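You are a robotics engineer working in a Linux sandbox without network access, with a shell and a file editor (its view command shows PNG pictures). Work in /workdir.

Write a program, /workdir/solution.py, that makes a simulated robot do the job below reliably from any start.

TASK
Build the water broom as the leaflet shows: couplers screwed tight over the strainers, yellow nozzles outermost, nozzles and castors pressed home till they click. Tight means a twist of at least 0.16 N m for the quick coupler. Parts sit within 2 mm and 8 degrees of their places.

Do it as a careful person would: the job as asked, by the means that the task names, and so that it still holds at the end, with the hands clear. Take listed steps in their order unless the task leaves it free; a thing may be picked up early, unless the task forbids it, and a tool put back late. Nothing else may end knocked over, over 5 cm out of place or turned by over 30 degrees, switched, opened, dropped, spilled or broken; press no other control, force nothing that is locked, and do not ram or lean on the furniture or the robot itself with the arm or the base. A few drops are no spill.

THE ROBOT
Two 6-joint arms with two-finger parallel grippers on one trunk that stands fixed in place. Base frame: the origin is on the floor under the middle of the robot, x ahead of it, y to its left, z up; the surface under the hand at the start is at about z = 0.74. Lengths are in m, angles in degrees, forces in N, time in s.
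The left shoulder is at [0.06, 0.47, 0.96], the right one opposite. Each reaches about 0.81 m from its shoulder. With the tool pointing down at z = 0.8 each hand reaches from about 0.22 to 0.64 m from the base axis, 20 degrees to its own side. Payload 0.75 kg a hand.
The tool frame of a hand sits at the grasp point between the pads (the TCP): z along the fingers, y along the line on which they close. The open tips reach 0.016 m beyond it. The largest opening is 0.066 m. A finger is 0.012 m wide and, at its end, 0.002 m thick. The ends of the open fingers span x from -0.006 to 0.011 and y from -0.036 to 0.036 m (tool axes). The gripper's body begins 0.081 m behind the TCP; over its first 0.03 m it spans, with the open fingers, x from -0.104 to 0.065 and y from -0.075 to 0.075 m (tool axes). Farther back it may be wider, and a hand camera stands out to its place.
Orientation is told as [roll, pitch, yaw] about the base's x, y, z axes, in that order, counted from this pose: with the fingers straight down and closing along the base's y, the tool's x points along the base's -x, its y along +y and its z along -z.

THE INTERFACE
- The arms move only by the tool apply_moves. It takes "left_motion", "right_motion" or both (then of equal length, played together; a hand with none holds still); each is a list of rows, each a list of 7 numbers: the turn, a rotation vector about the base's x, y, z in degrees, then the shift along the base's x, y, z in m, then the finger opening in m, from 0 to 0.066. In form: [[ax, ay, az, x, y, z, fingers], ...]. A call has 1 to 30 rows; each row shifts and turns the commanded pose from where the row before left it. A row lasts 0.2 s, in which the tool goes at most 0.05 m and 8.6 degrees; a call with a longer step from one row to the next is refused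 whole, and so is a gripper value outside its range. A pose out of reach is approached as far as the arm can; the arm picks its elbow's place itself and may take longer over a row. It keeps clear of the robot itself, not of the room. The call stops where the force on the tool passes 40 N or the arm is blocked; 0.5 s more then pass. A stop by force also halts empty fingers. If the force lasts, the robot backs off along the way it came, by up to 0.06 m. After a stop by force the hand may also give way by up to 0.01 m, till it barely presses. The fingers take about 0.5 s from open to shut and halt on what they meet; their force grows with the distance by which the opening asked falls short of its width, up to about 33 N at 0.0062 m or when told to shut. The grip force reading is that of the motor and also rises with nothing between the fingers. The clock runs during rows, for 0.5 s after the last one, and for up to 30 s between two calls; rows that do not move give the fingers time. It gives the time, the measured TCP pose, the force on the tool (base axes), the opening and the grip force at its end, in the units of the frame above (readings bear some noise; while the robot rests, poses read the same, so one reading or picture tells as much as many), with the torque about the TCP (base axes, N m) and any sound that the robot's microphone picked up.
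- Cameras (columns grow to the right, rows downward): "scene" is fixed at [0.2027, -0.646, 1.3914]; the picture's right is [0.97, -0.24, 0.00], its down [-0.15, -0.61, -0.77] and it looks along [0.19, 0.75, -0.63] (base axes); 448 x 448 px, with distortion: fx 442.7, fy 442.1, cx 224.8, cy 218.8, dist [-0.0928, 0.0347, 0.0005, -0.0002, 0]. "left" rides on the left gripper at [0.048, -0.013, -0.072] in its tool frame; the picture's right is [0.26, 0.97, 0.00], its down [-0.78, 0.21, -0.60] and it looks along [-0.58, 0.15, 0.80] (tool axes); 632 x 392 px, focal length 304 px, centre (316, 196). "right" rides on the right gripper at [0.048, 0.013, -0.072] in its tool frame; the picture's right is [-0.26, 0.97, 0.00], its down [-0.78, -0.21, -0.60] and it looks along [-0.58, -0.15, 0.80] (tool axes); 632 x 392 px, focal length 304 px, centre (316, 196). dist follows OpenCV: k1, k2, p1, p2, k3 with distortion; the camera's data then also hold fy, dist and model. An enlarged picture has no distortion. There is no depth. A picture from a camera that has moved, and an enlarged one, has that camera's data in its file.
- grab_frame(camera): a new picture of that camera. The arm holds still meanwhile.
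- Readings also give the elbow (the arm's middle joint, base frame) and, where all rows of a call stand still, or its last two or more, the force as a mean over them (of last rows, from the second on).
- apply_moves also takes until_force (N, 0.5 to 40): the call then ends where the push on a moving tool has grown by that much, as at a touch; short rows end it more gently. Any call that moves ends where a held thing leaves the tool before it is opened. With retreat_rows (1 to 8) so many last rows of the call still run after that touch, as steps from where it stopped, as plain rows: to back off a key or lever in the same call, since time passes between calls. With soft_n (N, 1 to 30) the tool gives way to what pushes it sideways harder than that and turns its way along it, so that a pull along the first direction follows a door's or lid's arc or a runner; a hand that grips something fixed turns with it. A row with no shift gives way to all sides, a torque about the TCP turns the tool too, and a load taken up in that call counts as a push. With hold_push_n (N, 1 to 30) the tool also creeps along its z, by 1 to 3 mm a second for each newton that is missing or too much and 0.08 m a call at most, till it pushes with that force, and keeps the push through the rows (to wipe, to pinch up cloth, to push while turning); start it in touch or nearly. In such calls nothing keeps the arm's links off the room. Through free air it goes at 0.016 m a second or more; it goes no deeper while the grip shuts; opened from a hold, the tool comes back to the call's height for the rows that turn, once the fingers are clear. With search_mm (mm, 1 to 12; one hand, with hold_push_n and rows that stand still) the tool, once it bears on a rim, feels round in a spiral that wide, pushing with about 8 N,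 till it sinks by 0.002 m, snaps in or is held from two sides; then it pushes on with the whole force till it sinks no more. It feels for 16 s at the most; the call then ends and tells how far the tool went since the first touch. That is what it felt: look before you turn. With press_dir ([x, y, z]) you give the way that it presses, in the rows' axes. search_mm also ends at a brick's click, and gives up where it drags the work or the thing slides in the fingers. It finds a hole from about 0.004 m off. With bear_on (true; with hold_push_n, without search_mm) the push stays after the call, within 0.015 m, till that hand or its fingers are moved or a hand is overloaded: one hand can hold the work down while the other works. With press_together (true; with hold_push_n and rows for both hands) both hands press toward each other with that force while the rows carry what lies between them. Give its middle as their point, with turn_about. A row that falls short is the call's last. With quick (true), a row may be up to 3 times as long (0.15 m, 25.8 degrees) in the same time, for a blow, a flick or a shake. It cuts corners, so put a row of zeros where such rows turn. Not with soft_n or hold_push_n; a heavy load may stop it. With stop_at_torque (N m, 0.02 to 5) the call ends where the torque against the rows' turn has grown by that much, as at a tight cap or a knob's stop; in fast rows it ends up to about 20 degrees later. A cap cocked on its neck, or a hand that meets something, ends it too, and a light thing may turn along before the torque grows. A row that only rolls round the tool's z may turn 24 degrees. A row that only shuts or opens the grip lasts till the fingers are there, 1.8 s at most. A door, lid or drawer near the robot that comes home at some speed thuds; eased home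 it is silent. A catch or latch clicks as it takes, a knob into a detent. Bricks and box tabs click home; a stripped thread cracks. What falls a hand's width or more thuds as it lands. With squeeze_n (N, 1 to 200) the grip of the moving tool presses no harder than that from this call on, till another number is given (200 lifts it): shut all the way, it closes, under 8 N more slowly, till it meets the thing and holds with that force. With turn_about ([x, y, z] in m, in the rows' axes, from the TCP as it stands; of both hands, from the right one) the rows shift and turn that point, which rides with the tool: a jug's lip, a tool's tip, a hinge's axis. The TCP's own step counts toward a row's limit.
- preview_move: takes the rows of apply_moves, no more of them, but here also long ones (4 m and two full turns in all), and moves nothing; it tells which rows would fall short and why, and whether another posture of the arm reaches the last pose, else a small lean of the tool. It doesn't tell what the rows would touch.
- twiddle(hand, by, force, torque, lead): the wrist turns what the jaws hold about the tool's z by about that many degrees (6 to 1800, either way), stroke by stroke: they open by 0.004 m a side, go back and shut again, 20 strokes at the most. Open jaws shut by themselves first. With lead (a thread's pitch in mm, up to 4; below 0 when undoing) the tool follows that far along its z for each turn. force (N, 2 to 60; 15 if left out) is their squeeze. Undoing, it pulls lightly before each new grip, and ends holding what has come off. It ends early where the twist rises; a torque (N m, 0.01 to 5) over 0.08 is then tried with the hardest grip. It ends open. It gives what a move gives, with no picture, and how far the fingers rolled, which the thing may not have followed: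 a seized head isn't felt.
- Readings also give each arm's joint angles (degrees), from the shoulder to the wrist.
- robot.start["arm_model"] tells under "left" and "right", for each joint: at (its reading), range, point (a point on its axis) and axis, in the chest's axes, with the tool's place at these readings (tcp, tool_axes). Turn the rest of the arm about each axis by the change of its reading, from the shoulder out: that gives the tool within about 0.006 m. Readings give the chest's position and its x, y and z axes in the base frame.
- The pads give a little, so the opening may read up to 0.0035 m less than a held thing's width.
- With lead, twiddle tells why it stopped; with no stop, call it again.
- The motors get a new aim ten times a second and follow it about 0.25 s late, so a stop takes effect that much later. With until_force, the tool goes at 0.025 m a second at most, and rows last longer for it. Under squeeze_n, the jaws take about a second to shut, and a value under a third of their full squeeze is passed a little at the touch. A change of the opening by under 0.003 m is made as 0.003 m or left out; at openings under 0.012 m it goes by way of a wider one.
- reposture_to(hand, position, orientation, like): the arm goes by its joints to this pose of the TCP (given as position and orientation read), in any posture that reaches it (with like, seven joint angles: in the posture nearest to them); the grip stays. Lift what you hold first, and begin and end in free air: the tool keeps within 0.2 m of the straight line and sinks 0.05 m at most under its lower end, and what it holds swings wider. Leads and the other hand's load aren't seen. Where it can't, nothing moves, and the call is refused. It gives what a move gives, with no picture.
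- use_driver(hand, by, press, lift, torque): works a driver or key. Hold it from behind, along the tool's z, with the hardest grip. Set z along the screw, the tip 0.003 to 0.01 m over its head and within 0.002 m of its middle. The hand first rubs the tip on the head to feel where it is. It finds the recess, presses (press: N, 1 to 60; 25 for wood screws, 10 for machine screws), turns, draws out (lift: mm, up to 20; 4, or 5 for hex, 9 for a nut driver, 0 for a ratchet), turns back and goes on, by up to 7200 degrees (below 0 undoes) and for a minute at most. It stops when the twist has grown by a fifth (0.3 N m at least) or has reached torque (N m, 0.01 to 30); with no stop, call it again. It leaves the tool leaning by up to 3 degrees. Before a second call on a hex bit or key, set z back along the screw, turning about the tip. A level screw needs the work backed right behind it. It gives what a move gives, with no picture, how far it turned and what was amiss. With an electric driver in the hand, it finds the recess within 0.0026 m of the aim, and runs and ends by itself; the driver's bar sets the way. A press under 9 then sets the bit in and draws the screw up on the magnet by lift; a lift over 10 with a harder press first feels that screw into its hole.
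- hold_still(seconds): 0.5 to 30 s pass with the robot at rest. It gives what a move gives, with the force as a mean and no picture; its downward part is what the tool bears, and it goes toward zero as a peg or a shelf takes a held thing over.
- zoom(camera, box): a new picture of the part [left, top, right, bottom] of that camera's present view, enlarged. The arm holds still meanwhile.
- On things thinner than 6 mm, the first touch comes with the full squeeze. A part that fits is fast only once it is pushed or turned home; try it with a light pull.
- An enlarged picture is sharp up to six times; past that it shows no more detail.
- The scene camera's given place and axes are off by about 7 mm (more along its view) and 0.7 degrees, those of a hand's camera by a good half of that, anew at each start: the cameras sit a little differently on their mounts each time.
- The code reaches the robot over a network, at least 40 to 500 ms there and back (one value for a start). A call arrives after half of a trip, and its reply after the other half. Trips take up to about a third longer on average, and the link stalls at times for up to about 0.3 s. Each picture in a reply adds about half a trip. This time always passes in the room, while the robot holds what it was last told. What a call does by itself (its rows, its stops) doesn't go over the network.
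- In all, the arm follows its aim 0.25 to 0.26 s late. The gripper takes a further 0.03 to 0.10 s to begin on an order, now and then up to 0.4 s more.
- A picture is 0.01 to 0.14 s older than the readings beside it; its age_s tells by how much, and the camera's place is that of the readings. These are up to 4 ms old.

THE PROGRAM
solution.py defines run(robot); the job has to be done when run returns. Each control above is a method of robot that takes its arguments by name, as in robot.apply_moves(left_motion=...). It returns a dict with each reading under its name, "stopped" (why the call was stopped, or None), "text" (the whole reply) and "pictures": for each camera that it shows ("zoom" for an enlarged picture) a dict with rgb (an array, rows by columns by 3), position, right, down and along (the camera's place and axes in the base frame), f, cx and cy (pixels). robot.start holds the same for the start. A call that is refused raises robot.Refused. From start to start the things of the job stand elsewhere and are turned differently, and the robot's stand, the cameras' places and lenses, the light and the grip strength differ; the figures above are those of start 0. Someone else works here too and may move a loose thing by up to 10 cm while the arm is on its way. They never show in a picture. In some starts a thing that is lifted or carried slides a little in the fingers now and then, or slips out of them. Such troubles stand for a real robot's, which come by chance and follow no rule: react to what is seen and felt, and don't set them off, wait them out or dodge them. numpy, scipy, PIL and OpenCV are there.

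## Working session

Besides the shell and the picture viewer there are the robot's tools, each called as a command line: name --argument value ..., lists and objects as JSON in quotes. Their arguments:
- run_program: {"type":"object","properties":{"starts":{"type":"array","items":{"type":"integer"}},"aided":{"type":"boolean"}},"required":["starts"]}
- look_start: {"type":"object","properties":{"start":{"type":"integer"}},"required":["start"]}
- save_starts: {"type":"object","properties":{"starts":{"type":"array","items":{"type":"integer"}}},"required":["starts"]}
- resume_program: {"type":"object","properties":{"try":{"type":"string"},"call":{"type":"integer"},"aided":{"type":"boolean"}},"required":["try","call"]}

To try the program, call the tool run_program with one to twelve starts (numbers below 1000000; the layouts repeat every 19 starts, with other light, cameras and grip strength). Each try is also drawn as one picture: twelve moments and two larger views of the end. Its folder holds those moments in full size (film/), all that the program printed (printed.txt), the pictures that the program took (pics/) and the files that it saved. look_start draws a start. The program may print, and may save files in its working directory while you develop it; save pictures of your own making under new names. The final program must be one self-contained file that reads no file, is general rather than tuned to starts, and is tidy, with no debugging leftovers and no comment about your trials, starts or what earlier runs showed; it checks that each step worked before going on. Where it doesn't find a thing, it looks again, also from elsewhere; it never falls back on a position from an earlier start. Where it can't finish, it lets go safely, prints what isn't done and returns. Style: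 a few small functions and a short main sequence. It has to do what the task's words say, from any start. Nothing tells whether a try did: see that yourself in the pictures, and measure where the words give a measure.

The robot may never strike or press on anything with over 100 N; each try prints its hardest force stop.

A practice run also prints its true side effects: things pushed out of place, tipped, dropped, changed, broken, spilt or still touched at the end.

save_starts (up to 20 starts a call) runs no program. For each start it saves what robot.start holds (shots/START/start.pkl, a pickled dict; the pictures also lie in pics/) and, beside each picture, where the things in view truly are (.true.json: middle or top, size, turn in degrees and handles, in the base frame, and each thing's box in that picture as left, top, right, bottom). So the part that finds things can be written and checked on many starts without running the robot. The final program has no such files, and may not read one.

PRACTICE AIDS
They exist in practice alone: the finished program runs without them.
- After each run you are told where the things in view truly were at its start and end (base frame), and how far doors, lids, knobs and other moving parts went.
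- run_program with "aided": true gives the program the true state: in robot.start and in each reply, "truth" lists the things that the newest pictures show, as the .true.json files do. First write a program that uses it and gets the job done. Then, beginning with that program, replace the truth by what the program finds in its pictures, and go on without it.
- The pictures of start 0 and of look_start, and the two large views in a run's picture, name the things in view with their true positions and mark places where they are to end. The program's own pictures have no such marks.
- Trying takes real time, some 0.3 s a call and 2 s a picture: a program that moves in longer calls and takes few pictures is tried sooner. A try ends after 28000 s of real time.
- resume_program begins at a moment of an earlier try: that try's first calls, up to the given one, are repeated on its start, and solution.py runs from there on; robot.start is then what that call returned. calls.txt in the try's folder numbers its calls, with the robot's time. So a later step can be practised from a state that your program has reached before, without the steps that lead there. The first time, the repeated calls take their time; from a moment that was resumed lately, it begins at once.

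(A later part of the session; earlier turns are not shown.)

View /workdir/v/a.png

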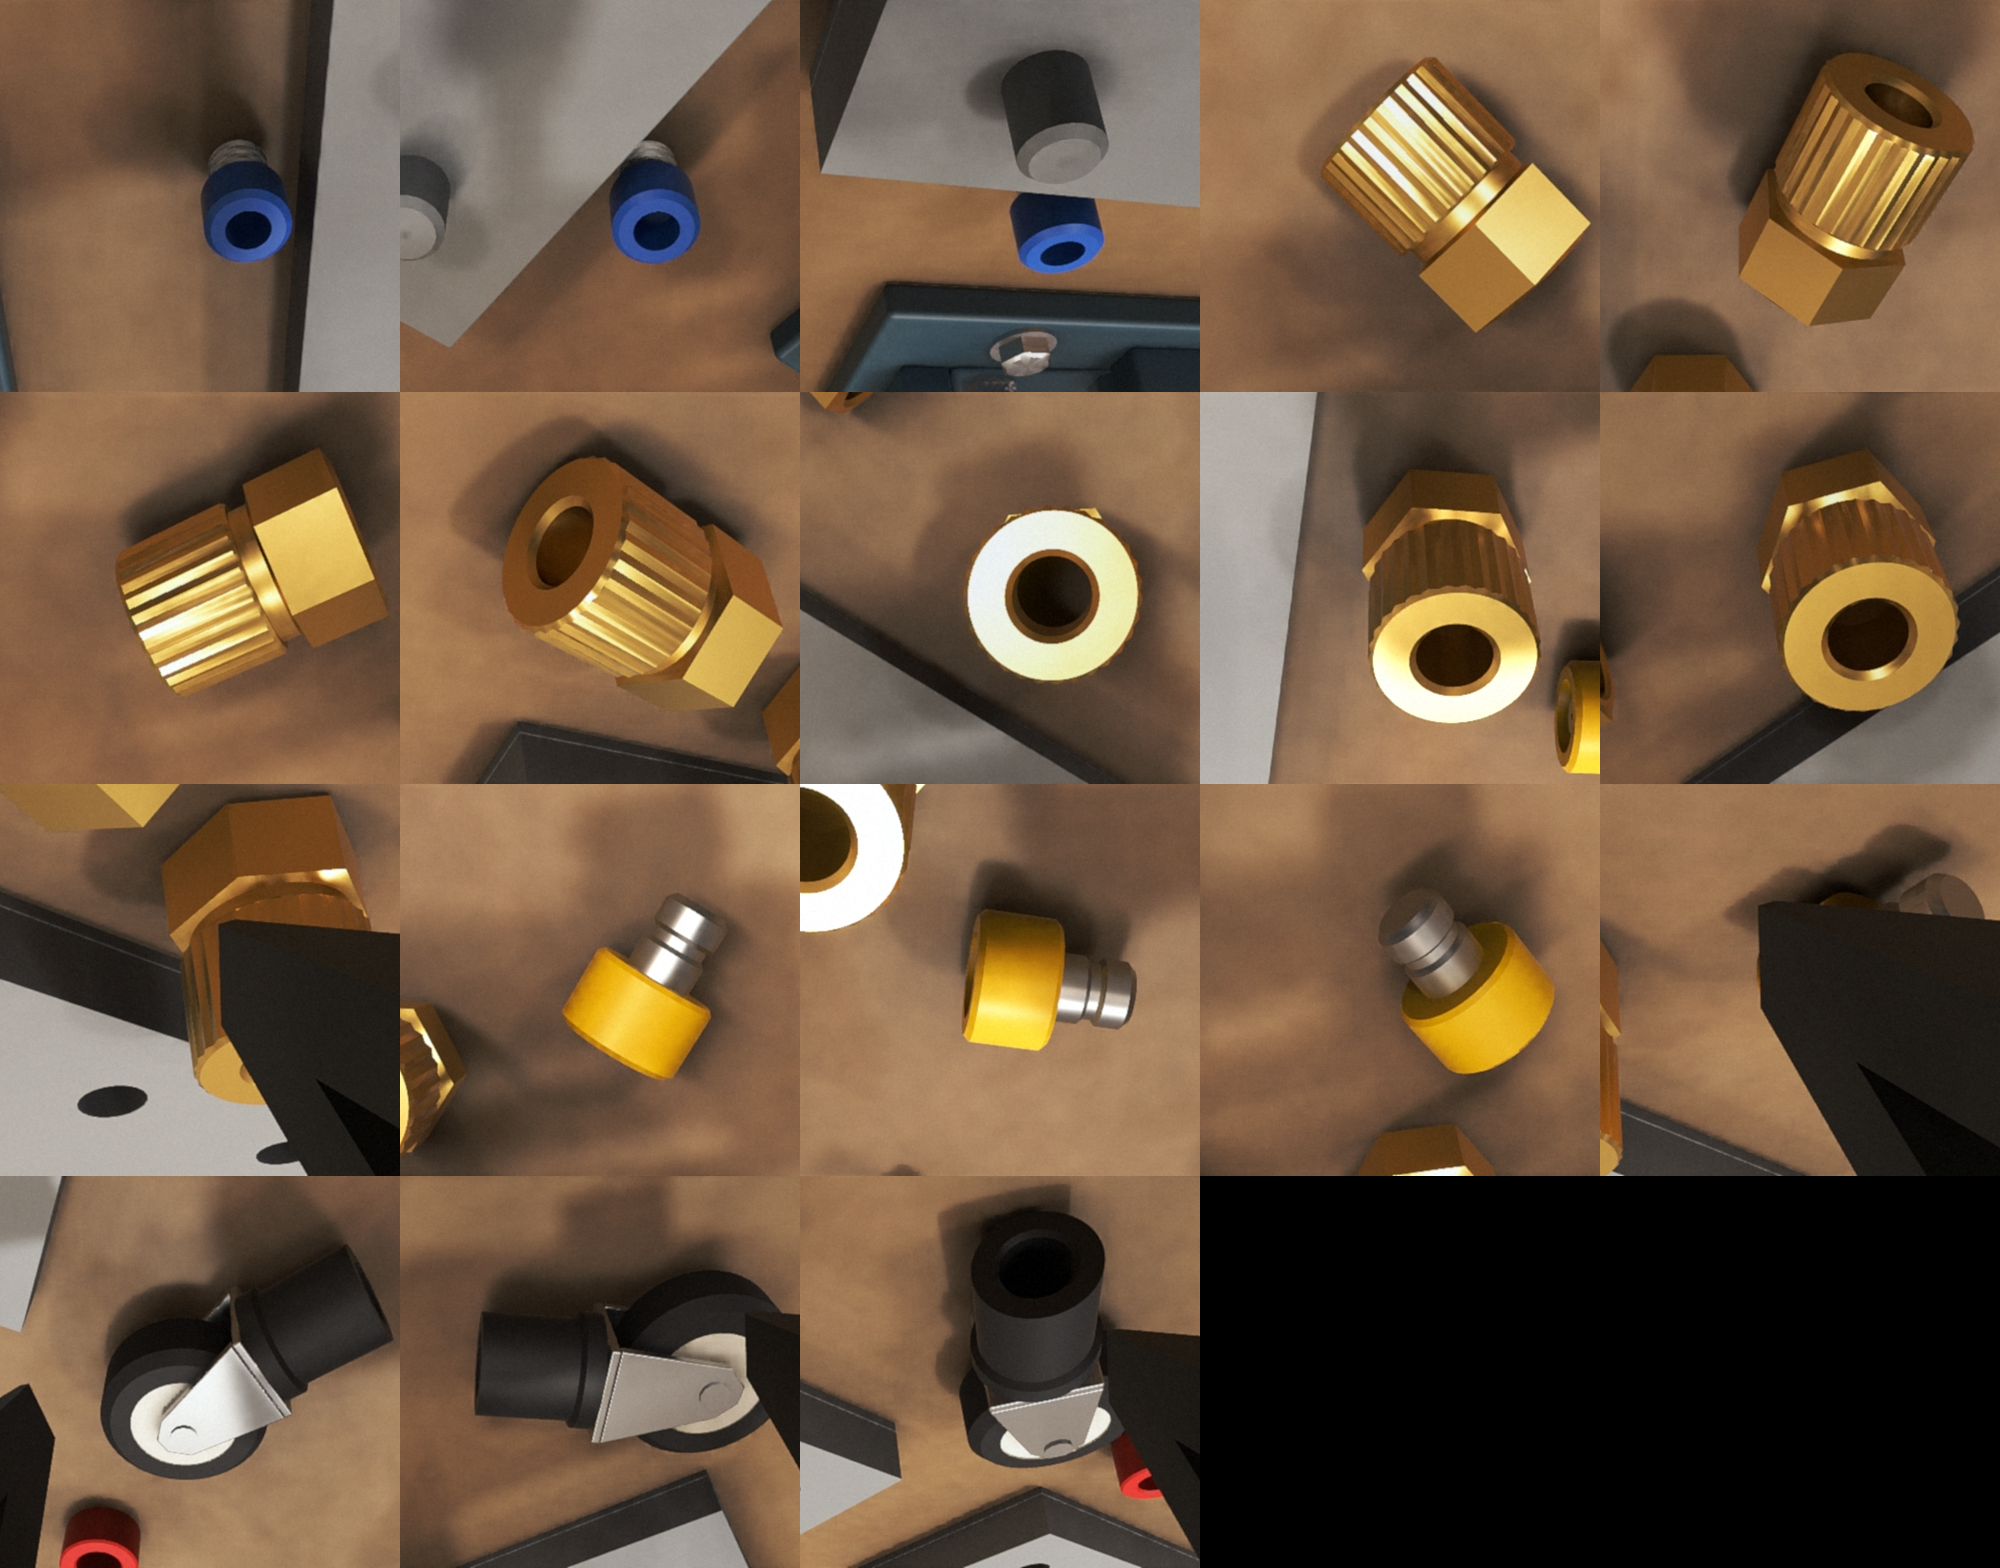

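```bash
cd /workdir; ls; cat geo.py
```

```text
an1.py
an2.py
ba.py
barcal.py
barcal2.py
barviews.pkl
dev.py
fing.py
geo.py
lib0.py
lib1.py
mont.py
pics
runs
shots
solution.py
start0
top.py
v
import cv2
import numpy as np
from scipy.spatial import ConvexHull
from scipy.spatial.transform import Rotation

MM = 1e-3
DEG = np.pi / 180
EX, EY, UP = np.eye(3)


# ---------------------------------------------------------------- rigid poses (4 x 4 matrices)

def unit(v):
    return v / np.maximum(np.linalg.norm(v, axis=-1, keepdims=True), 1e-12)


def turn(rotvec):
    return cv2.Rodrigues(np.asarray(rotvec, float))[0]


def rotvec(R):
    return Rotation.from_matrix(R).as_rotvec()


def angle(a, b):
    return np.arccos(np.clip(np.dot(unit(a), unit(b)), -1, 1))


def pose(p=(0, 0, 0), R=np.eye(3)):
    T = np.eye(4)
    T[:3, :3], T[:3, 3] = R, p
    return T


def inv(T):
    return pose(-T[:3, :3].T @ T[:3, 3], T[:3, :3].T)


def apply(T, pts):
    return np.asarray(pts) @ T[:3, :3].T + T[:3, 3]


def shifted(T, d):
    return pose(T[:3, 3] + d, T[:3, :3])


def nudged(T, x):
    """T turned by x[:3] about its own origin and shifted by x[3:], both in the outer axes."""
    return pose(T[:3, 3] + x[3:], turn(x[:3]) @ T[:3, :3])


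def gap(A, B):
    """The nudge that takes B to A."""
    return np.r_[rotvec(A[:3, :3] @ B[:3, :3].T), A[:3, 3] - B[:3, 3]]


def about(point, rv):
    """The rotation rv about a point."""
    R = turn(rv)
    return pose(point - R @ point, R)


def frame(p, z, x=EX):
    """A pose at p with the given z axis and its x axis as near x as can be."""
    z = unit(np.asarray(z, float))
    y = np.cross(z, x)
    y = unit(y if np.linalg.norm(y) > 1e-3 else np.cross(z, EY))
    return pose(p, np.c_[np.cross(y, z), y, z])


def heading(a):
    return np.array([np.cos(a), np.sin(a), 0.0])


# ---------------------------------------------------------------- shapes

def circle(r, z, n=24, at=(0, 0), phase=0.0):
    a = phase + np.arange(n) * 2 * np.pi / n
    return np.c_[at[0] + r * np.cos(a), at[1] + r * np.sin(a), np.full(n, z)]


class Shape:
    """Convex solids, and the edges by which they are known in a picture. Built in mm, kept in m."""

    def __init__(self, step=1.5):
        self.step = step
        self.solids, self.corners, self.tubes = [], [], []
        self.pts, self.dirs = np.zeros((0, 3)), np.zeros((0, 3))

    def solid(self, corners):
        corners = np.asarray(corners, float) * MM
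        self.solids.append(np.unique(ConvexHull(corners).equations.round(7), axis=0))
        self.corners.append(corners)
        return self

    def mark(self, pts, dirs):
        self.pts, self.dirs = np.r_[self.pts, pts * MM], np.r_[self.dirs, unit(dirs)]
        return self

    def line(self, a, b, n=None):
        a, b = np.array(a, float), np.array(b, float)
        n = n or max(2, round(np.linalg.norm(b - a) / self.step))
        return self.mark(a + np.outer((np.arange(n) + 0.5) / n, b - a), np.tile(b - a, (n, 1)))

    def ring(self, r, z, at=(0, 0), T=np.eye(4)):
        n = max(16, round(2 * np.pi * r / self.step))
        return self.mark(apply(T, circle(r, z, n, at)), circle(1, 0, n, phase=np.pi / 2) @ T[:3, :3].T)

    def lathe(self, profile, rings=(), at=(0, 0), T=np.eye(4)):
        """A convex turned solid with the profile [(r, z), ...]; rings are the (r, z) of its sharp edges."""
        self.solid(apply(T, np.vstack([circle(r, z, 20, at) for r, z in profile])))
        for (r0, z0), (r1, z1) in zip(profile, profile[1:]):
            if r0 == r1:
                self.tubes.append((*apply(T, [(*at, z0), (*at, z1)]) * MM, r0 * MM))
        for r, z in rings:
            self.ring(r, z, at, T)
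        return self

    def prism(self, bottom, top, rims=(0, 1), sides=True):
        bottom, top = np.array(bottom, float), np.array(top, float)
        self.solid(np.r_[bottom, top])
        for i in range(len(top)):
            for k in rims:
                self.line((bottom, top)[k][i - 1], (bottom, top)[k][i])
            if sides:
                self.line(bottom[i], top[i])
        return self

    def box(self, xs, ys, zs, **kw):
        plan = [(xs[0], ys[0]), (xs[1], ys[0]), (xs[1], ys[1]), (xs[0], ys[1])]
        return self.prism(*([(*c, z) for c in plan] for z in zs), **kw)

    def edges(self, eye):
        """Points and directions of the sharp edges and of the outlines seen from eye."""
        pts, dirs = [self.pts], [self.dirs]
        for a, b, r in self.tubes:
            axis, n = unit(b - a), max(2, round(np.linalg.norm(b - a) / MM / self.step))
            out = eye - a - axis * ((eye - a) @ axis)
            cos = r / max(np.linalg.norm(out), 1e-9)
            if cos < 0.9:
                for side in (-1, 1):
                    rim = r * (cos * unit(out) + side * np.sqrt(1 - cos * cos) * np.cross(axis, unit(out)))
                    pts.append(a + rim + np.outer((np.arange(n) + 0.5) / n, b - a))
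                    dirs.append(np.tile(axis, (n, 1)))
        return np.vstack(pts), np.vstack(dirs)

    def hides(self, pts, eye, grow=-0.1 * MM):
        """Which points lie behind a solid, seen from eye."""
        hidden = np.zeros(len(pts), bool)
        for planes in self.solids:
            start = planes[:, :3] @ eye + planes[:, 3] - grow
            rate = (pts - eye) @ planes[:, :3].T
            t = -start / np.where(np.abs(rate) < 1e-12, 1e-12, rate)
            enter = np.where(rate < 0, t, 0).max(1)
            hidden |= enter < np.where(rate >= 0, t, 1).min(1).clip(None, 1)
        return hidden

    def distance(self, pts):
        """Roughly how far each point is from the shape; below 0 inside."""
        return np.min([(pts @ p[:, :3].T + p[:, 3]).max(1) for p in self.solids], axis=0)


# ---------------------------------------------------------------- pictures and edge fitting

class Picture:
    """A pinhole picture; its camera frame has x to the right, y down and z along the view."""

    def __init__(self, data):
        self.rgb, self.f, self.centre = np.asarray(data["rgb"]), data["f"], np.array([data["cx"], data["cy"]]) - 0.5
        axes = Rotation.from_matrix(np.c_[data["right"], data["down"], data["along"]]).as_matrix()
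        self.read = pose(data["position"], axes)
        self.size = np.array(self.rgb.shape[1::-1])
        self.smooth = cv2.GaussianBlur(self.rgb.astype(np.float32), (0, 0), 0.8)
        self.nearest = None

    def project(self, pts):
        return self.centre + self.f * pts[..., :2] / np.maximum(pts[..., 2:], 1e-3)

    def ray(self, uv):
        uv = (np.asarray(uv, float) - self.centre) / self.f
        return np.concatenate([uv, np.ones_like(uv[..., :1])], -1)

    def inside(self, uv, border=3):
        return ((uv > border) & (uv < self.size - 1 - border)).all(-1)

    def sample(self, uv, image=None):
        flat = uv.reshape(len(uv), -1, 2).astype(np.float32)
        out = cv2.remap(self.smooth if image is None else image, flat, None, cv2.INTER_LINEAR,
                        borderMode=cv2.BORDER_REPLICATE)
        return out.reshape(uv.shape[:-1] + out.shape[2:])

    def nearest_edges(self):
        """For eight directions and every pixel, the nearest edge pixel of about that direction."""
        if self.nearest is None:
            gx, gy = (cv2.Sobel(np.sqrt(self.smooth + 8) * 20, cv2.CV_32F, *d) for d in ((1, 0), (0, 1)))
            best = np.argmax(gx * gx + gy * gy, 2)[..., None]
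            gx, gy = (np.take_along_axis(g, best, 2)[..., 0] for g in (gx, gy))
            edge = cv2.Canny(gx.astype(np.int16), gy.astype(np.int16), 20, 40, L2gradient=True) > 0
            way = np.arctan2(gy, gx) * 8 / np.pi
            self.nearest = np.full((8, *edge.shape, 2), -999, np.int16)
            for k in range(8):
                mask = edge & (np.abs((way - k + 4) % 8 - 4) < 0.9)
                if mask.any():
                    labels = cv2.distanceTransformWithLabels((~mask).astype(np.uint8), cv2.DIST_L2, 3,
                                                             labelType=cv2.DIST_LABEL_PIXEL)[1]
                    self.nearest[k] = np.argwhere(mask)[:, ::-1][labels - 1]
        return self.nearest


class Trace:
    """The visible edge points of posed shapes in one picture, and how they move with a nudge about pivot."""

    def __init__(self, pic, things, pivot, screens=(), spacing=3.0):
        pts, dirs, steps = [], [], []
        for shape, T in things:
            p, d = shape.edges(inv(T)[:3, 3])
            pts.append(apply(T, p))
            dirs.append(d @ T[:3, :3].T)
            steps.append(np.full(len(p), shape.step * MM))
        pts, dirs, steps = np.vstack(pts), np.vstack(dirs), np.concatenate(steps)
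        uv = pic.project(pts)
        along = pic.project(pts + dirs * steps[:, None]) - uv
        dense = np.cumsum(np.minimum(np.linalg.norm(along, axis=1) / spacing, 1)) // 1
        keep = np.flatnonzero((np.diff(dense, prepend=0) > 0) & pic.inside(uv) & (pts[:, 2] > 0.02))
        for shape, T, grow in [(*t, -0.1 * MM) for t in things] + list(screens):
            keep = keep[~shape.hides(apply(inv(T), pts[keep]), inv(T)[:3, 3], grow)]
        self.pic, self.pts, self.uv = pic, pts[keep], uv[keep]
        self.along = unit(along[keep])
        self.normal = self.along[:, ::-1] * [-1, 1]
        moves = np.concatenate([np.cross(np.eye(3)[:, None], self.pts - pivot),
                                np.broadcast_to(np.eye(3)[:, None], (3, len(keep), 3))])
        depth = self.pts[:, 2:]
        self.flow = (pic.f * (moves[..., :2] - moves[..., 2:] * self.pts[:, :2] / depth) / depth).transpose(1, 2, 0)
        self.rate = np.einsum("nc,nck->nk", self.normal, self.flow)

    def chamfer(self, xs):
        """For a batch of nudges: the way across to the nearest like edge, and the distance to it."""
        uv = self.uv + np.einsum("nck,mk->mnc", self.flow, xs, optimize=True)
        cell = np.clip(np.rint(uv).astype(int), 0, self.pic.size - 1)
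        way = np.rint(np.arctan2(self.normal[:, 1], self.normal[:, 0]) * 8 / np.pi).astype(int) % 8
        d = self.pic.nearest_edges()[way, cell[..., 1], cell[..., 0]] - uv
        return (d * self.normal).sum(2), np.sqrt((d * d).sum(2))

    def peaks(self, reach):
        """Places and strengths of the edges that cross each point's normal within reach pixels."""
        offsets = np.arange(-reach - 2, reach + 3)
        strip = (self.uv[:, None, None] + offsets[:, None, None] * self.normal[:, None, None]
                 + np.array([-1.5, 0, 1.5])[:, None] * self.along[:, None, None])
        colour = np.sqrt(self.pic.sample(strip) + 8).mean(2) * 20
        slope = np.linalg.norm(colour[:, 2:] - colour[:, :-2], axis=2) / 2
        before, mid, after = slope[:, :-2], slope[:, 1:-1], slope[:, 2:]
        fine = (after - before) / np.maximum(2 * (2 * mid - before - after), 1e-6)
        return offsets[2:-2] + fine.clip(-0.5, 0.5), ((mid >= before) & (mid > after)) * mid ** 2 / (mid ** 2 + 30)


def search(trace, spread, tries=120):
    """The nudge within about spread (a 6 x k matrix of standard deviations) that lays the trace on edges."""
    rate = trace.rate @ spread
    z = np.random.default_rng(0).normal(size=(tries, spread.shape[1]))
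    z[0] = 0
    for sigma in (8, 8, 6, 5, 4, 3, 3, 2, 2, 1.5):
        across, far = trace.chamfer(z @ spread.T)
        w = 0.05 / sigma ** 2 / (1 + (far / sigma) ** 2) ** 2
        H = (w[:, None] * rate.T) @ rate + np.eye(z.shape[1])
        z += np.linalg.solve(H, ((w * across) @ rate - z)[..., None])[..., 0]
    far = trace.chamfer(z @ spread.T)[1]
    return spread @ z[np.argmax(np.exp(-far ** 2 / 4.5).sum(1) - 0.004 * len(rate) * (z * z).sum(1))]


def polish(traces, spread, so_far, reach):
    """Sub-pixel fit. Gives the nudge, the share of points that found an edge, and the fit's information."""
    rate = np.vstack([t.rate for t in traces])
    places, strength = (np.vstack(v) for v in zip(*(t.peaks(reach) for t in traces)))
    A, z0, z = rate @ spread, np.linalg.pinv(spread) @ so_far, np.zeros(spread.shape[1])
    for sigma in np.geomspace(reach / 2, 0.8, 8):
        miss = places - (A @ z)[:, None]
        like = strength * np.exp(-0.5 * (miss / sigma) ** 2)
        share = like / (like.sum(1, keepdims=True) + 0.15)
        w = share.sum(1) * 0.2 / sigma ** 2
        z += np.linalg.solve((A.T * w) @ A + np.eye(len(z)), A.T @ (share * miss).sum(1) * 0.2 / sigma ** 2 - z - z0)
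    found = (strength * (np.abs(places - (A @ z)[:, None]) < 1.5)).max(1)
    return spread @ z, found.mean(), (rate.T * w) @ rate
```

```bash
cd /workdir; cat dev.py barcal.py lib1.py mont.py solution.py
```

```text
from geo import *
from mont import *
import pickle
from scipy.optimize import least_squares
np.set_printoptions(linewidth=200,suppress=True,precision=2)
R0=np.diag([-1.,1,-1])
def readpose(r,h): return pose(r[h+'_position'],Rotation.from_euler('xyz',r[h+'_orientation'],degrees=True).as_matrix()@R0)
def draw(pic,traces,col=(0,255,255),im=None,k=1):
    if im is None: im=cv2.resize(pic.rgb,None,fx=k,fy=k,interpolation=cv2.INTER_CUBIC)
    for t in traces:
        for u,v in (t.uv+0.5)*k-0.5:
            cv2.circle(im,(int(round(u)),int(round(v))),0 if k==1 else 1,col,-1)
    return im
def fit(pics,things,T,spread,screens=(),coarse=True,reaches=(6,3,3)):
    """things posed relative to T (in camera frame)"""
    x=np.zeros(6)
    def tr(p): 
        Tn=nudged(T,x); return Trace(p,[(s,Tn@A) for s,A in things],Tn[:3,3],screens)
    if coarse:
        t=tr(pics[0])
        if len(t.uv)<10: return T,0,[t]
        x=search(t,spread)
    for r in reaches:
        ts=[tr(p) for p in pics]; ts=[t for t in ts if len(t.uv)]
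        if not ts: return T,0,[]
        d,sc,H=polish(ts,spread,x,r); x=x+d
    return nudged(T,x),sc,[tr(p) for p in pics]
def calibrate(build,par,views,free,iters=4,reach=4,pw=1.0):
    """views: dicts with pics, T, screens, spread, args (one per pic). Refines shape parameters and poses together."""
    from scipy.spatial import cKDTree
    names=list(free)
    for it in range(iters):
        nv=len(views);base={};n=len(names)+6*nv;H=np.eye(n);H[:len(names),:len(names)]*=pw;g=np.zeros(n)
        for vi,v in enumerate(views):
            T=v['T'];eye=inv(T)[:3,3];sc=[]
            for pic,arg in zip(v['pics'],v.get('args',[()]*99)):
                if arg not in base: base[arg]=[build(par,*arg)]+[build(dict(par,**{n:par[n]+1e-3}),*arg) for n in names]
                sh=base[arg][0]; P0=apply(T,sh.edges(eye)[0]); D=[]
                for s2 in base[arg][1:]:
                    P1=apply(T,s2.edges(eye)[0]); D.append((P1-P0)/1e-3 if len(P1)==len(P0) else P0*0)
                t=Trace(pic,[(sh,T)],T[:3,3],v['screens'])
                if len(t.uv)<3: continue
                idx=cKDTree(P0).query(t.pts)[1]
                pl,st=t.peaks(reach); like=st*np.exp(-0.5*(pl/(reach/2))**2); share=like/(like.sum(1,keepdims=True)+0.15)
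                sc+=list((st*(abs(pl)<1.5)).max(1))
                w=share.sum(1); m=(share*pl).sum(1)/np.maximum(w,1e-6); w=np.sqrt(w/(1+(m/(reach/3))**2))
                A=np.zeros((len(w),n))
                for k in range(len(names)): A[:,k]=(t.rate[:,3:]*D[k][idx]).sum(1)
                A[:,len(names)+6*vi:][:,:v['spread'].shape[1]]=t.rate@v['spread']
                A*=w[:,None]; H+=A.T@A; g+=A.T@(m*w)
            v['score']=np.mean(sc) if sc else 0
        x=np.linalg.solve(H,g)
        for k,n in enumerate(names): par[n]+=float(x[k])
        for vi,v in enumerate(views): v['T']=nudged(v['T'],v['spread']@x[len(names)+6*vi:][:v['spread'].shape[1]])
    sd=np.sqrt(np.diag(np.linalg.inv(H)))
    print(' '.join(f'{n}={par[n]:.2f}({sd[k]:.2f})' for k,n in enumerate(names)),'| scores',np.array([v['score'] for v in views]))
    return par
def SP(r,t): return np.diag([r*DEG]*3+[t*MM]*3)
from dev import *
def fingers(w):
    s=Shape(0.7); g=0.515*w-0.1
    for sg in (-1,1):
        sec=lambda k:[(x,sg*(g+y),16-16*k) for x,y in ((6+3.3*k,1.25*k),(-4.3-5*k,1.25*k),(-4.3-5*k,1.65+6.6*k),(6+3.3*k,1.65+6.6*k))]
        tip,back=sec(0),sec(1)
        s.solid(tip+sec(4.5)); s.line(tip[0],tip[3],4); s.line(tip[0],tip[1],12); s.line(tip[1],back[1],20); s.line(tip[3],back[3],20)
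    return s
def mount(st,h,pic=None,w=66):
    M=inv(readpose(st,h))@Picture(st['pictures'][h]).read
    pic=pic or Picture(st['pictures'][h]); best=None
    for dx in (-4,0,4):
        for dy in (-4,0,4):
            r=fit([pic],[(fingers(w),np.eye(4))],shifted(inv(M),np.array([dx,dy,0])*MM),SP(0.1,3))
            if best is None or r[1]>best[1]: best=r
    return M,inv(best[0]),best[1]
class S2(Shape):
    def line(self,a,b,n=None):
        return Shape.line(self,a,b,n or max(2,round(np.linalg.norm(np.round(np.array(b,float))-np.round(np.array(a,float)))/self.step)))
def build(p):
    s=S2(1.5)
    s.box((-p['fx'],p['fx2']),(-p['fy'],p['fy']),(0,p['fz']))
    s.box((-p['bx'],p['bx']),(-p['by'],p['by']),(p['fz'],p['bz']),rims=(1,))
    for sg in (-1,1):
        s.box((-p['ex'],p['ex']),sorted((sg*p['ey0'],sg*p['ey1'])),(p['fz'],p['kz']))
        for sx in (-1,1): s.box(sorted((sx*p['kx0'],sx*p['kx1'])),sorted((sg*p['ky0'],sg*p['ky1'])),(p['fz'],p['kz']))
        for y in (p['p1'],p['p2']):
            r=p['pr'];z=p['pz']
            s.lathe([(r,p['bz']),(r,z-p['pc']),(p['pr2'],z)],[(r,p['bz']),(p['pr2'],z),(p['pi'],z)],(0,sg*y))
        r=p['nr'];z=p['nz']
        s.lathe([(r,p['bz']),(r,z-p['nc']),(p['nr2'],z)],[(r,p['bz']),(r,z-p['nc']),(p['nr2'],z)],(0,sg*p['ny']))
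    return s
par=dict(fx=35,fx2=35,fy=186,fz=6,bx=15,by=168,bz=34,ex=15,ey0=169,ey1=179,kz=20,kx0=15.5,kx1=25,ky0=115,ky1=140,p1=28,p2=84,pr=8.3,pz=46,pc=1.4,pr2=7,pi=5.3,nr=5.5,nz=66,nc=1.5,nr2=4,ny=148)
if __name__=='__main__':
    st,S=shots('007_start14'); M,Mc,sc=mount(st,'right'); print(sc,gap(Mc,M))
    B=pose((0.5515,-0.005,0.74)); views=[]; ims=[]
    for z in S[8:16]:
        pic=Picture(z); C=pic.read@inv(M)@Mc; scr=[(fingers(66),inv(Mc),1.0*MM)]
        T0=inv(C)@B; sp=np.zeros((6,6))
        piv=inv(Mc)[:3,3]; d=T0[:3,3]-piv
        sp=SP(2,5); sp[3:,:3]=np.cross(np.eye(3),d).T*2*DEG
        T,sc,ts=fit([pic],[(build(par),np.eye(4))],T0,sp,scr); print(sc,gap(B@inv(T)@inv(Mc),pic.read@inv(M))*([1/DEG]*3+[1e3]*3))
        ims.append(draw(pic,ts)); views.append(dict(pics=[pic],T=T,screens=scr,spread=sp))
    tile(ims[:6],cols=3)
import numpy as np, pickle
from scipy.spatial.transform import Rotation as Rot
R0=np.diag([-1.,1,-1])
def ori2R(o): return Rot.from_euler('xyz',o,degrees=True).as_matrix()@R0
def R2ori(R): return Rot.from_matrix(R@R0.T).as_euler('xyz',degrees=True)
def rv2R(v): return Rot.from_rotvec(v).as_matrix()
def R2rv(R): return Rot.from_matrix(R).as_rotvec()
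J6=[0,1,3,4,5,6]
class Kin:
    def __init__(s,start,h):
        m=start['arm_model'][h]; c=np.array([0,0,0.96])
        s.q0=np.radians(m['at'])[J6]; s.pt=np.array(m['point'])[J6]+c
        s.ax=np.array(m['axis'])[J6]; s.ax/=np.linalg.norm(s.ax,axis=1)[:,None]
        s.p=np.array(m['tcp'])+c; s.R=Rot.from_matrix(np.array(m['tool_axes']).T).as_matrix()
        s.lim=np.radians(m['range'])[J6]
    def fk(s,q,jac=False):
        R=np.eye(3);t=np.zeros(3);A=[];P=[]
        for i in range(6):
            A.append(R@s.ax[i]);P.append(R@s.pt[i]+t)
            Ri=rv2R(s.ax[i]*(q[i]-s.q0[i])); t=t+R@(s.pt[i]-Ri@s.pt[i]); R=R@Ri
        p=R@s.p+t; Rt=R@s.R
        if not jac: return p,Rt
        A=np.array(A);P=np.array(P)
        return p,Rt,np.vstack([np.cross(A,p-P).T,A.T])
    def ik(s,p,R,q):
        q=np.array(q,float)
        for i in range(60):
            p1,R1,J=s.fk(q,True); e=np.r_[p-p1,R2rv(R@R1.T)]
            if np.abs(e).max()<1e-7: break
            d=J.T@np.linalg.solve(J@J.T+1e-6*np.eye(6),e); q+=d*min(1,0.3/np.abs(d).max())
        return q
class Rec:
    def __init__(s,robot):
        s.r=robot; s.start=robot.start; s.Refused=robot.Refused; s.log=[('start',{},robot.start)]
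    def __getattr__(s,n):
        f=getattr(s.r,n)
        def g(**k):
            import time; t=time.time(); r=f(**k); s.log.append((n,k,r,time.time()-t)); return r
        return g
    def save(s): pickle.dump(s.log,open('log.pkl','wb'))
class Bot:
    def __init__(s,robot):
        s.r=robot; s.last=robot.start; s.w={'left':0.066,'right':0.066}
        s.cmd={h:s.pose(h) for h in s.w}; s.kin={h:Kin(robot.start,h) for h in s.w}
    def pose(s,h): return np.array(s.last[h+'_position']),ori2R(s.last[h+'_orientation'])
    def q(s,h): return s.kin[h].ik(*s.pose(h),np.radians(s.last[h+'_joint angles'])[J6])
    def go(s,h,p,R,w=None,step=0.03,still=0,n=1,**k):
        if w is not None: s.w[h]=w
        p0,Ra=s.cmd[h]
        rv=np.degrees(R2rv(R@Ra.T)); d=np.array(p)-p0
        n=int(max(n,np.ceil(np.linalg.norm(d)/step),np.ceil(np.linalg.norm(rv)/8)))
        rows=[[*(rv/n),*(d/n),s.w[h]]]*n+[[0,0,0,0,0,0,s.w[h]]]*still
        rows=[[float(x) for x in r] for r in rows]
        for i in range(0,len(rows),30): s.last=s.r.apply_moves(**{h+'_motion':rows[i:i+30]},**k)
        s.cmd[h]=(np.array(p),R)
        return s.last
def project(pic,P):
    d=np.atleast_2d(P)-pic['position']; z=d@pic['along']
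    return np.c_[pic['cx']+pic['f']*(d@pic['right'])/z,pic['cy']+pic['f']*(d@pic['down'])/z]
def look(robot,h,P,half):
    pic=robot.grab_frame(camera=h)['pictures'][h]
    out=[]
    for p in np.atleast_2d(P):
        u,v=project(pic,p)[0]; w=half*pic['f']/np.linalg.norm(p-pic['position']); hh=w*392/632
        u=np.clip(u,w,632-w); v=np.clip(v,hh,392-hh)
        out.append(robot.zoom(camera=h,box=[int(u-w),int(v-hh),int(u+w),int(v+hh)]))
    return out
def tool(phi,theta,roll=0):
    return Rot.from_euler('ZY',[phi,-theta],degrees=True).as_matrix()@R0@Rot.from_euler('z',roll,degrees=True).as_matrix()
SH={'left':np.array([0.06,0.47,0.96]),'right':np.array([0.06,-0.47,0.96])}
def reach(h,p,R): return np.linalg.norm(np.array(p)-0.1997*R[:,2]-SH[h])
import sys,glob,numpy as np
from PIL import Image,ImageDraw
def mont(files,out,cols=3,rot=False,scale=1):
    ims=[]
    for f in files:
        im=Image.open(f).convert('RGB')
        if rot: im=im.rotate(180)
        if scale!=1: im=im.resize((int(im.width*scale),int(im.height*scale)),Image.LANCZOS)
        ImageDraw.Draw(im).text((2,2),f.split('/')[-1],fill=(0,255,255))
        ims.append(im)
    w=max(i.width for i in ims);h=max(i.height for i in ims)
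    rows=(len(ims)+cols-1)//cols
    M=Image.new('RGB',(w*cols,h*rows))
    for k,i in enumerate(ims): M.paste(i,((k%cols)*w,(k//cols)*h))
    M.save(out)
if __name__=='__main__':
    a=sys.argv
    mont(a[5:],a[1],int(a[2]),int(a[3]),float(a[4]))
def tile(ims,out='v/a.png',cols=3,scale=1):
    w=max(i.shape[1] for i in ims);h=max(i.shape[0] for i in ims)
    M=np.zeros((h*((len(ims)+cols-1)//cols),w*cols,3),np.uint8)
    for k,i in enumerate(ims): M[(k//cols)*h:(k//cols)*h+i.shape[0],(k%cols)*w:(k%cols)*w+i.shape[1]]=i
    M=Image.fromarray(M)
    if scale!=1: M=M.resize((int(M.width*scale),int(M.height*scale)),Image.LANCZOS)
    M.save(out)
def shots(run):
    import pickle
    L=pickle.load(open(f'runs/{run}/log.pkl','rb')); last=L[0][2]; out=[]
    for e in L[1:]:
        n,k,r=e[:3]
        if 'left_position' in r: last=r
        for c,p in r['pictures'].items(): out.append(dict(p,cam=k.get('camera'),zoom=c=='zoom',read=last))
    return L[0][2],out
import numpy as np, pickle
from scipy.spatial.transform import Rotation as Rot
R0=np.diag([-1.,1,-1])
def ori2R(o): return Rot.from_euler('xyz',o,degrees=True).as_matrix()@R0
def R2ori(R): return Rot.from_matrix(R@R0.T).as_euler('xyz',degrees=True)
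def rv2R(v): return Rot.from_rotvec(v).as_matrix()
def R2rv(R): return Rot.from_matrix(R).as_rotvec()
J6=[0,1,3,4,5,6]
class Kin:
    def __init__(s,start,h):
        m=start['arm_model'][h]; c=np.array([0,0,0.96])
        s.q0=np.radians(m['at'])[J6]; s.pt=np.array(m['point'])[J6]+c
        s.ax=np.array(m['axis'])[J6]; s.ax/=np.linalg.norm(s.ax,axis=1)[:,None]
        s.p=np.array(m['tcp'])+c; s.R=Rot.from_matrix(np.array(m['tool_axes']).T).as_matrix()
        s.lim=np.radians(m['range'])[J6]
    def fk(s,q,jac=False):
        R=np.eye(3);t=np.zeros(3);A=[];P=[]
        for i in range(6):
            A.append(R@s.ax[i]);P.append(R@s.pt[i]+t)
            Ri=rv2R(s.ax[i]*(q[i]-s.q0[i])); t=t+R@(s.pt[i]-Ri@s.pt[i]); R=R@Ri
        p=R@s.p+t; Rt=R@s.R
        if not jac: return p,Rt
        A=np.array(A);P=np.array(P)
        return p,Rt,np.vstack([np.cross(A,p-P).T,A.T])
    def ik(s,p,R,q):
        q=np.array(q,float)
        for i in range(60):
            p1,R1,J=s.fk(q,True); e=np.r_[p-p1,R2rv(R@R1.T)]
            if np.abs(e).max()<1e-7: break
            d=J.T@np.linalg.solve(J@J.T+1e-6*np.eye(6),e); q+=d*min(1,0.3/np.abs(d).max())
        return q
class Rec:
    def __init__(s,robot):
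        s.r=robot; s.start=robot.start; s.Refused=robot.Refused; s.log=[('start',{},robot.start)]
    def __getattr__(s,n):
        f=getattr(s.r,n)
        def g(**k):
            import time; t=time.time(); r=f(**k); s.log.append((n,k,r,time.time()-t)); return r
        return g
    def save(s): pickle.dump(s.log,open('log.pkl','wb'))
class Bot:
    def __init__(s,robot):
        s.r=robot; s.last=robot.start; s.w={'left':0.066,'right':0.066}
        s.cmd={h:s.pose(h) for h in s.w}; s.kin={h:Kin(robot.start,h) for h in s.w}
    def pose(s,h): return np.array(s.last[h+'_position']),ori2R(s.last[h+'_orientation'])
    def q(s,h): return s.kin[h].ik(*s.pose(h),np.radians(s.last[h+'_joint angles'])[J6])
    def go(s,h,p,R,w=None,step=0.03,still=0,n=1,**k):
        if w is not None: s.w[h]=w
        p0,Ra=s.cmd[h]
        rv=np.degrees(R2rv(R@Ra.T)); d=np.array(p)-p0
        n=int(max(n,np.ceil(np.linalg.norm(d)/step),np.ceil(np.linalg.norm(rv)/8)))
        rows=[[*(rv/n),*(d/n),s.w[h]]]*n+[[0,0,0,0,0,0,s.w[h]]]*still
        rows=[[float(x) for x in r] for r in rows]
        for i in range(0,len(rows),30): s.last=s.r.apply_moves(**{h+'_motion':rows[i:i+30]},**k)
        s.cmd[h]=(np.array(p),R)
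        return s.last
def project(pic,P):
    d=np.atleast_2d(P)-pic['position']; z=d@pic['along']
    return np.c_[pic['cx']+pic['f']*(d@pic['right'])/z,pic['cy']+pic['f']*(d@pic['down'])/z]
def look(robot,h,P,half):
    pic=robot.grab_frame(camera=h)['pictures'][h]
    out=[]
    for p in np.atleast_2d(P):
        u,v=project(pic,p)[0]; w=half*pic['f']/np.linalg.norm(p-pic['position']); hh=w*392/632
        u=np.clip(u,w,632-w); v=np.clip(v,hh,392-hh)
        out.append(robot.zoom(camera=h,box=[int(u-w),int(v-hh),int(u+w),int(v+hh)]))
    return out
def tool(phi,theta,roll=0):
    return Rot.from_euler('ZY',[phi,-theta],degrees=True).as_matrix()@R0@Rot.from_euler('z',roll,degrees=True).as_matrix()
SH={'left':np.array([0.06,0.47,0.96]),'right':np.array([0.06,-0.47,0.96])}
def reach(h,p,R): return np.linalg.norm(np.array(p)-0.1997*R[:,2]-SH[h])
def run(robot):
    robot=Rec(robot); b=Bot(robot)
    try:
        T=robot.start['truth']
        b.go('left',[0.28,0.42,1.0],tool(0,0))
        h='right'; K=b.kin[h]
        b.go(h,[0.50,-0.03,0.88],tool(45,40))
        qc=K.ik(*b.cmd[h],b.q(h))
        sg=np.array([1,1,-1,1,1,1])
        for dq in list(np.arange(0,2.5,0.1))+list(np.arange(2.5,0,-0.1)):
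            b.go(h,*K.fk(qc+np.radians(dq)*sg))
        for i in range(4): b.go(h,*b.cmd[h],still=10)
        done=set()
        for t in T:
            c=np.array(t['centre']); key=(t['name'].split()[-1],t['tilt']>45)
            if c[1]>0.02 or key in done: continue
            done.add(key)
            az=np.degrees(np.arctan2(c[1]+0.47,c[0]-0.06))
            for dphi,th,d in [(0,-25,0.075),(70,5,0.065),(-70,5,0.065),(0,30,0.07)]:
                R=tool(az+dphi,th); p=c-R[:,2]*d+R[:,0]*0.02
                if reach(h,p,R)>0.585: continue
                b.go(h,b.cmd[h][0]*[1,1,0]+[0,0,0.87],b.cmd[h][1])
                b.go(h,p*[1,1,0]+[0,0,0.87],R); b.go(h,p,R); 
                q=b.q(h); qc=K.ik(*b.cmd[h],q); b.go(h,*K.fk(2*qc-q))
                look(robot,h,[c],0.07 if 'castor' in key else 0.05)
        b.go(h,b.cmd[h][0]*[1,1,0]+[0,0,0.9],b.cmd[h][1])
    finally: robot.save()
```

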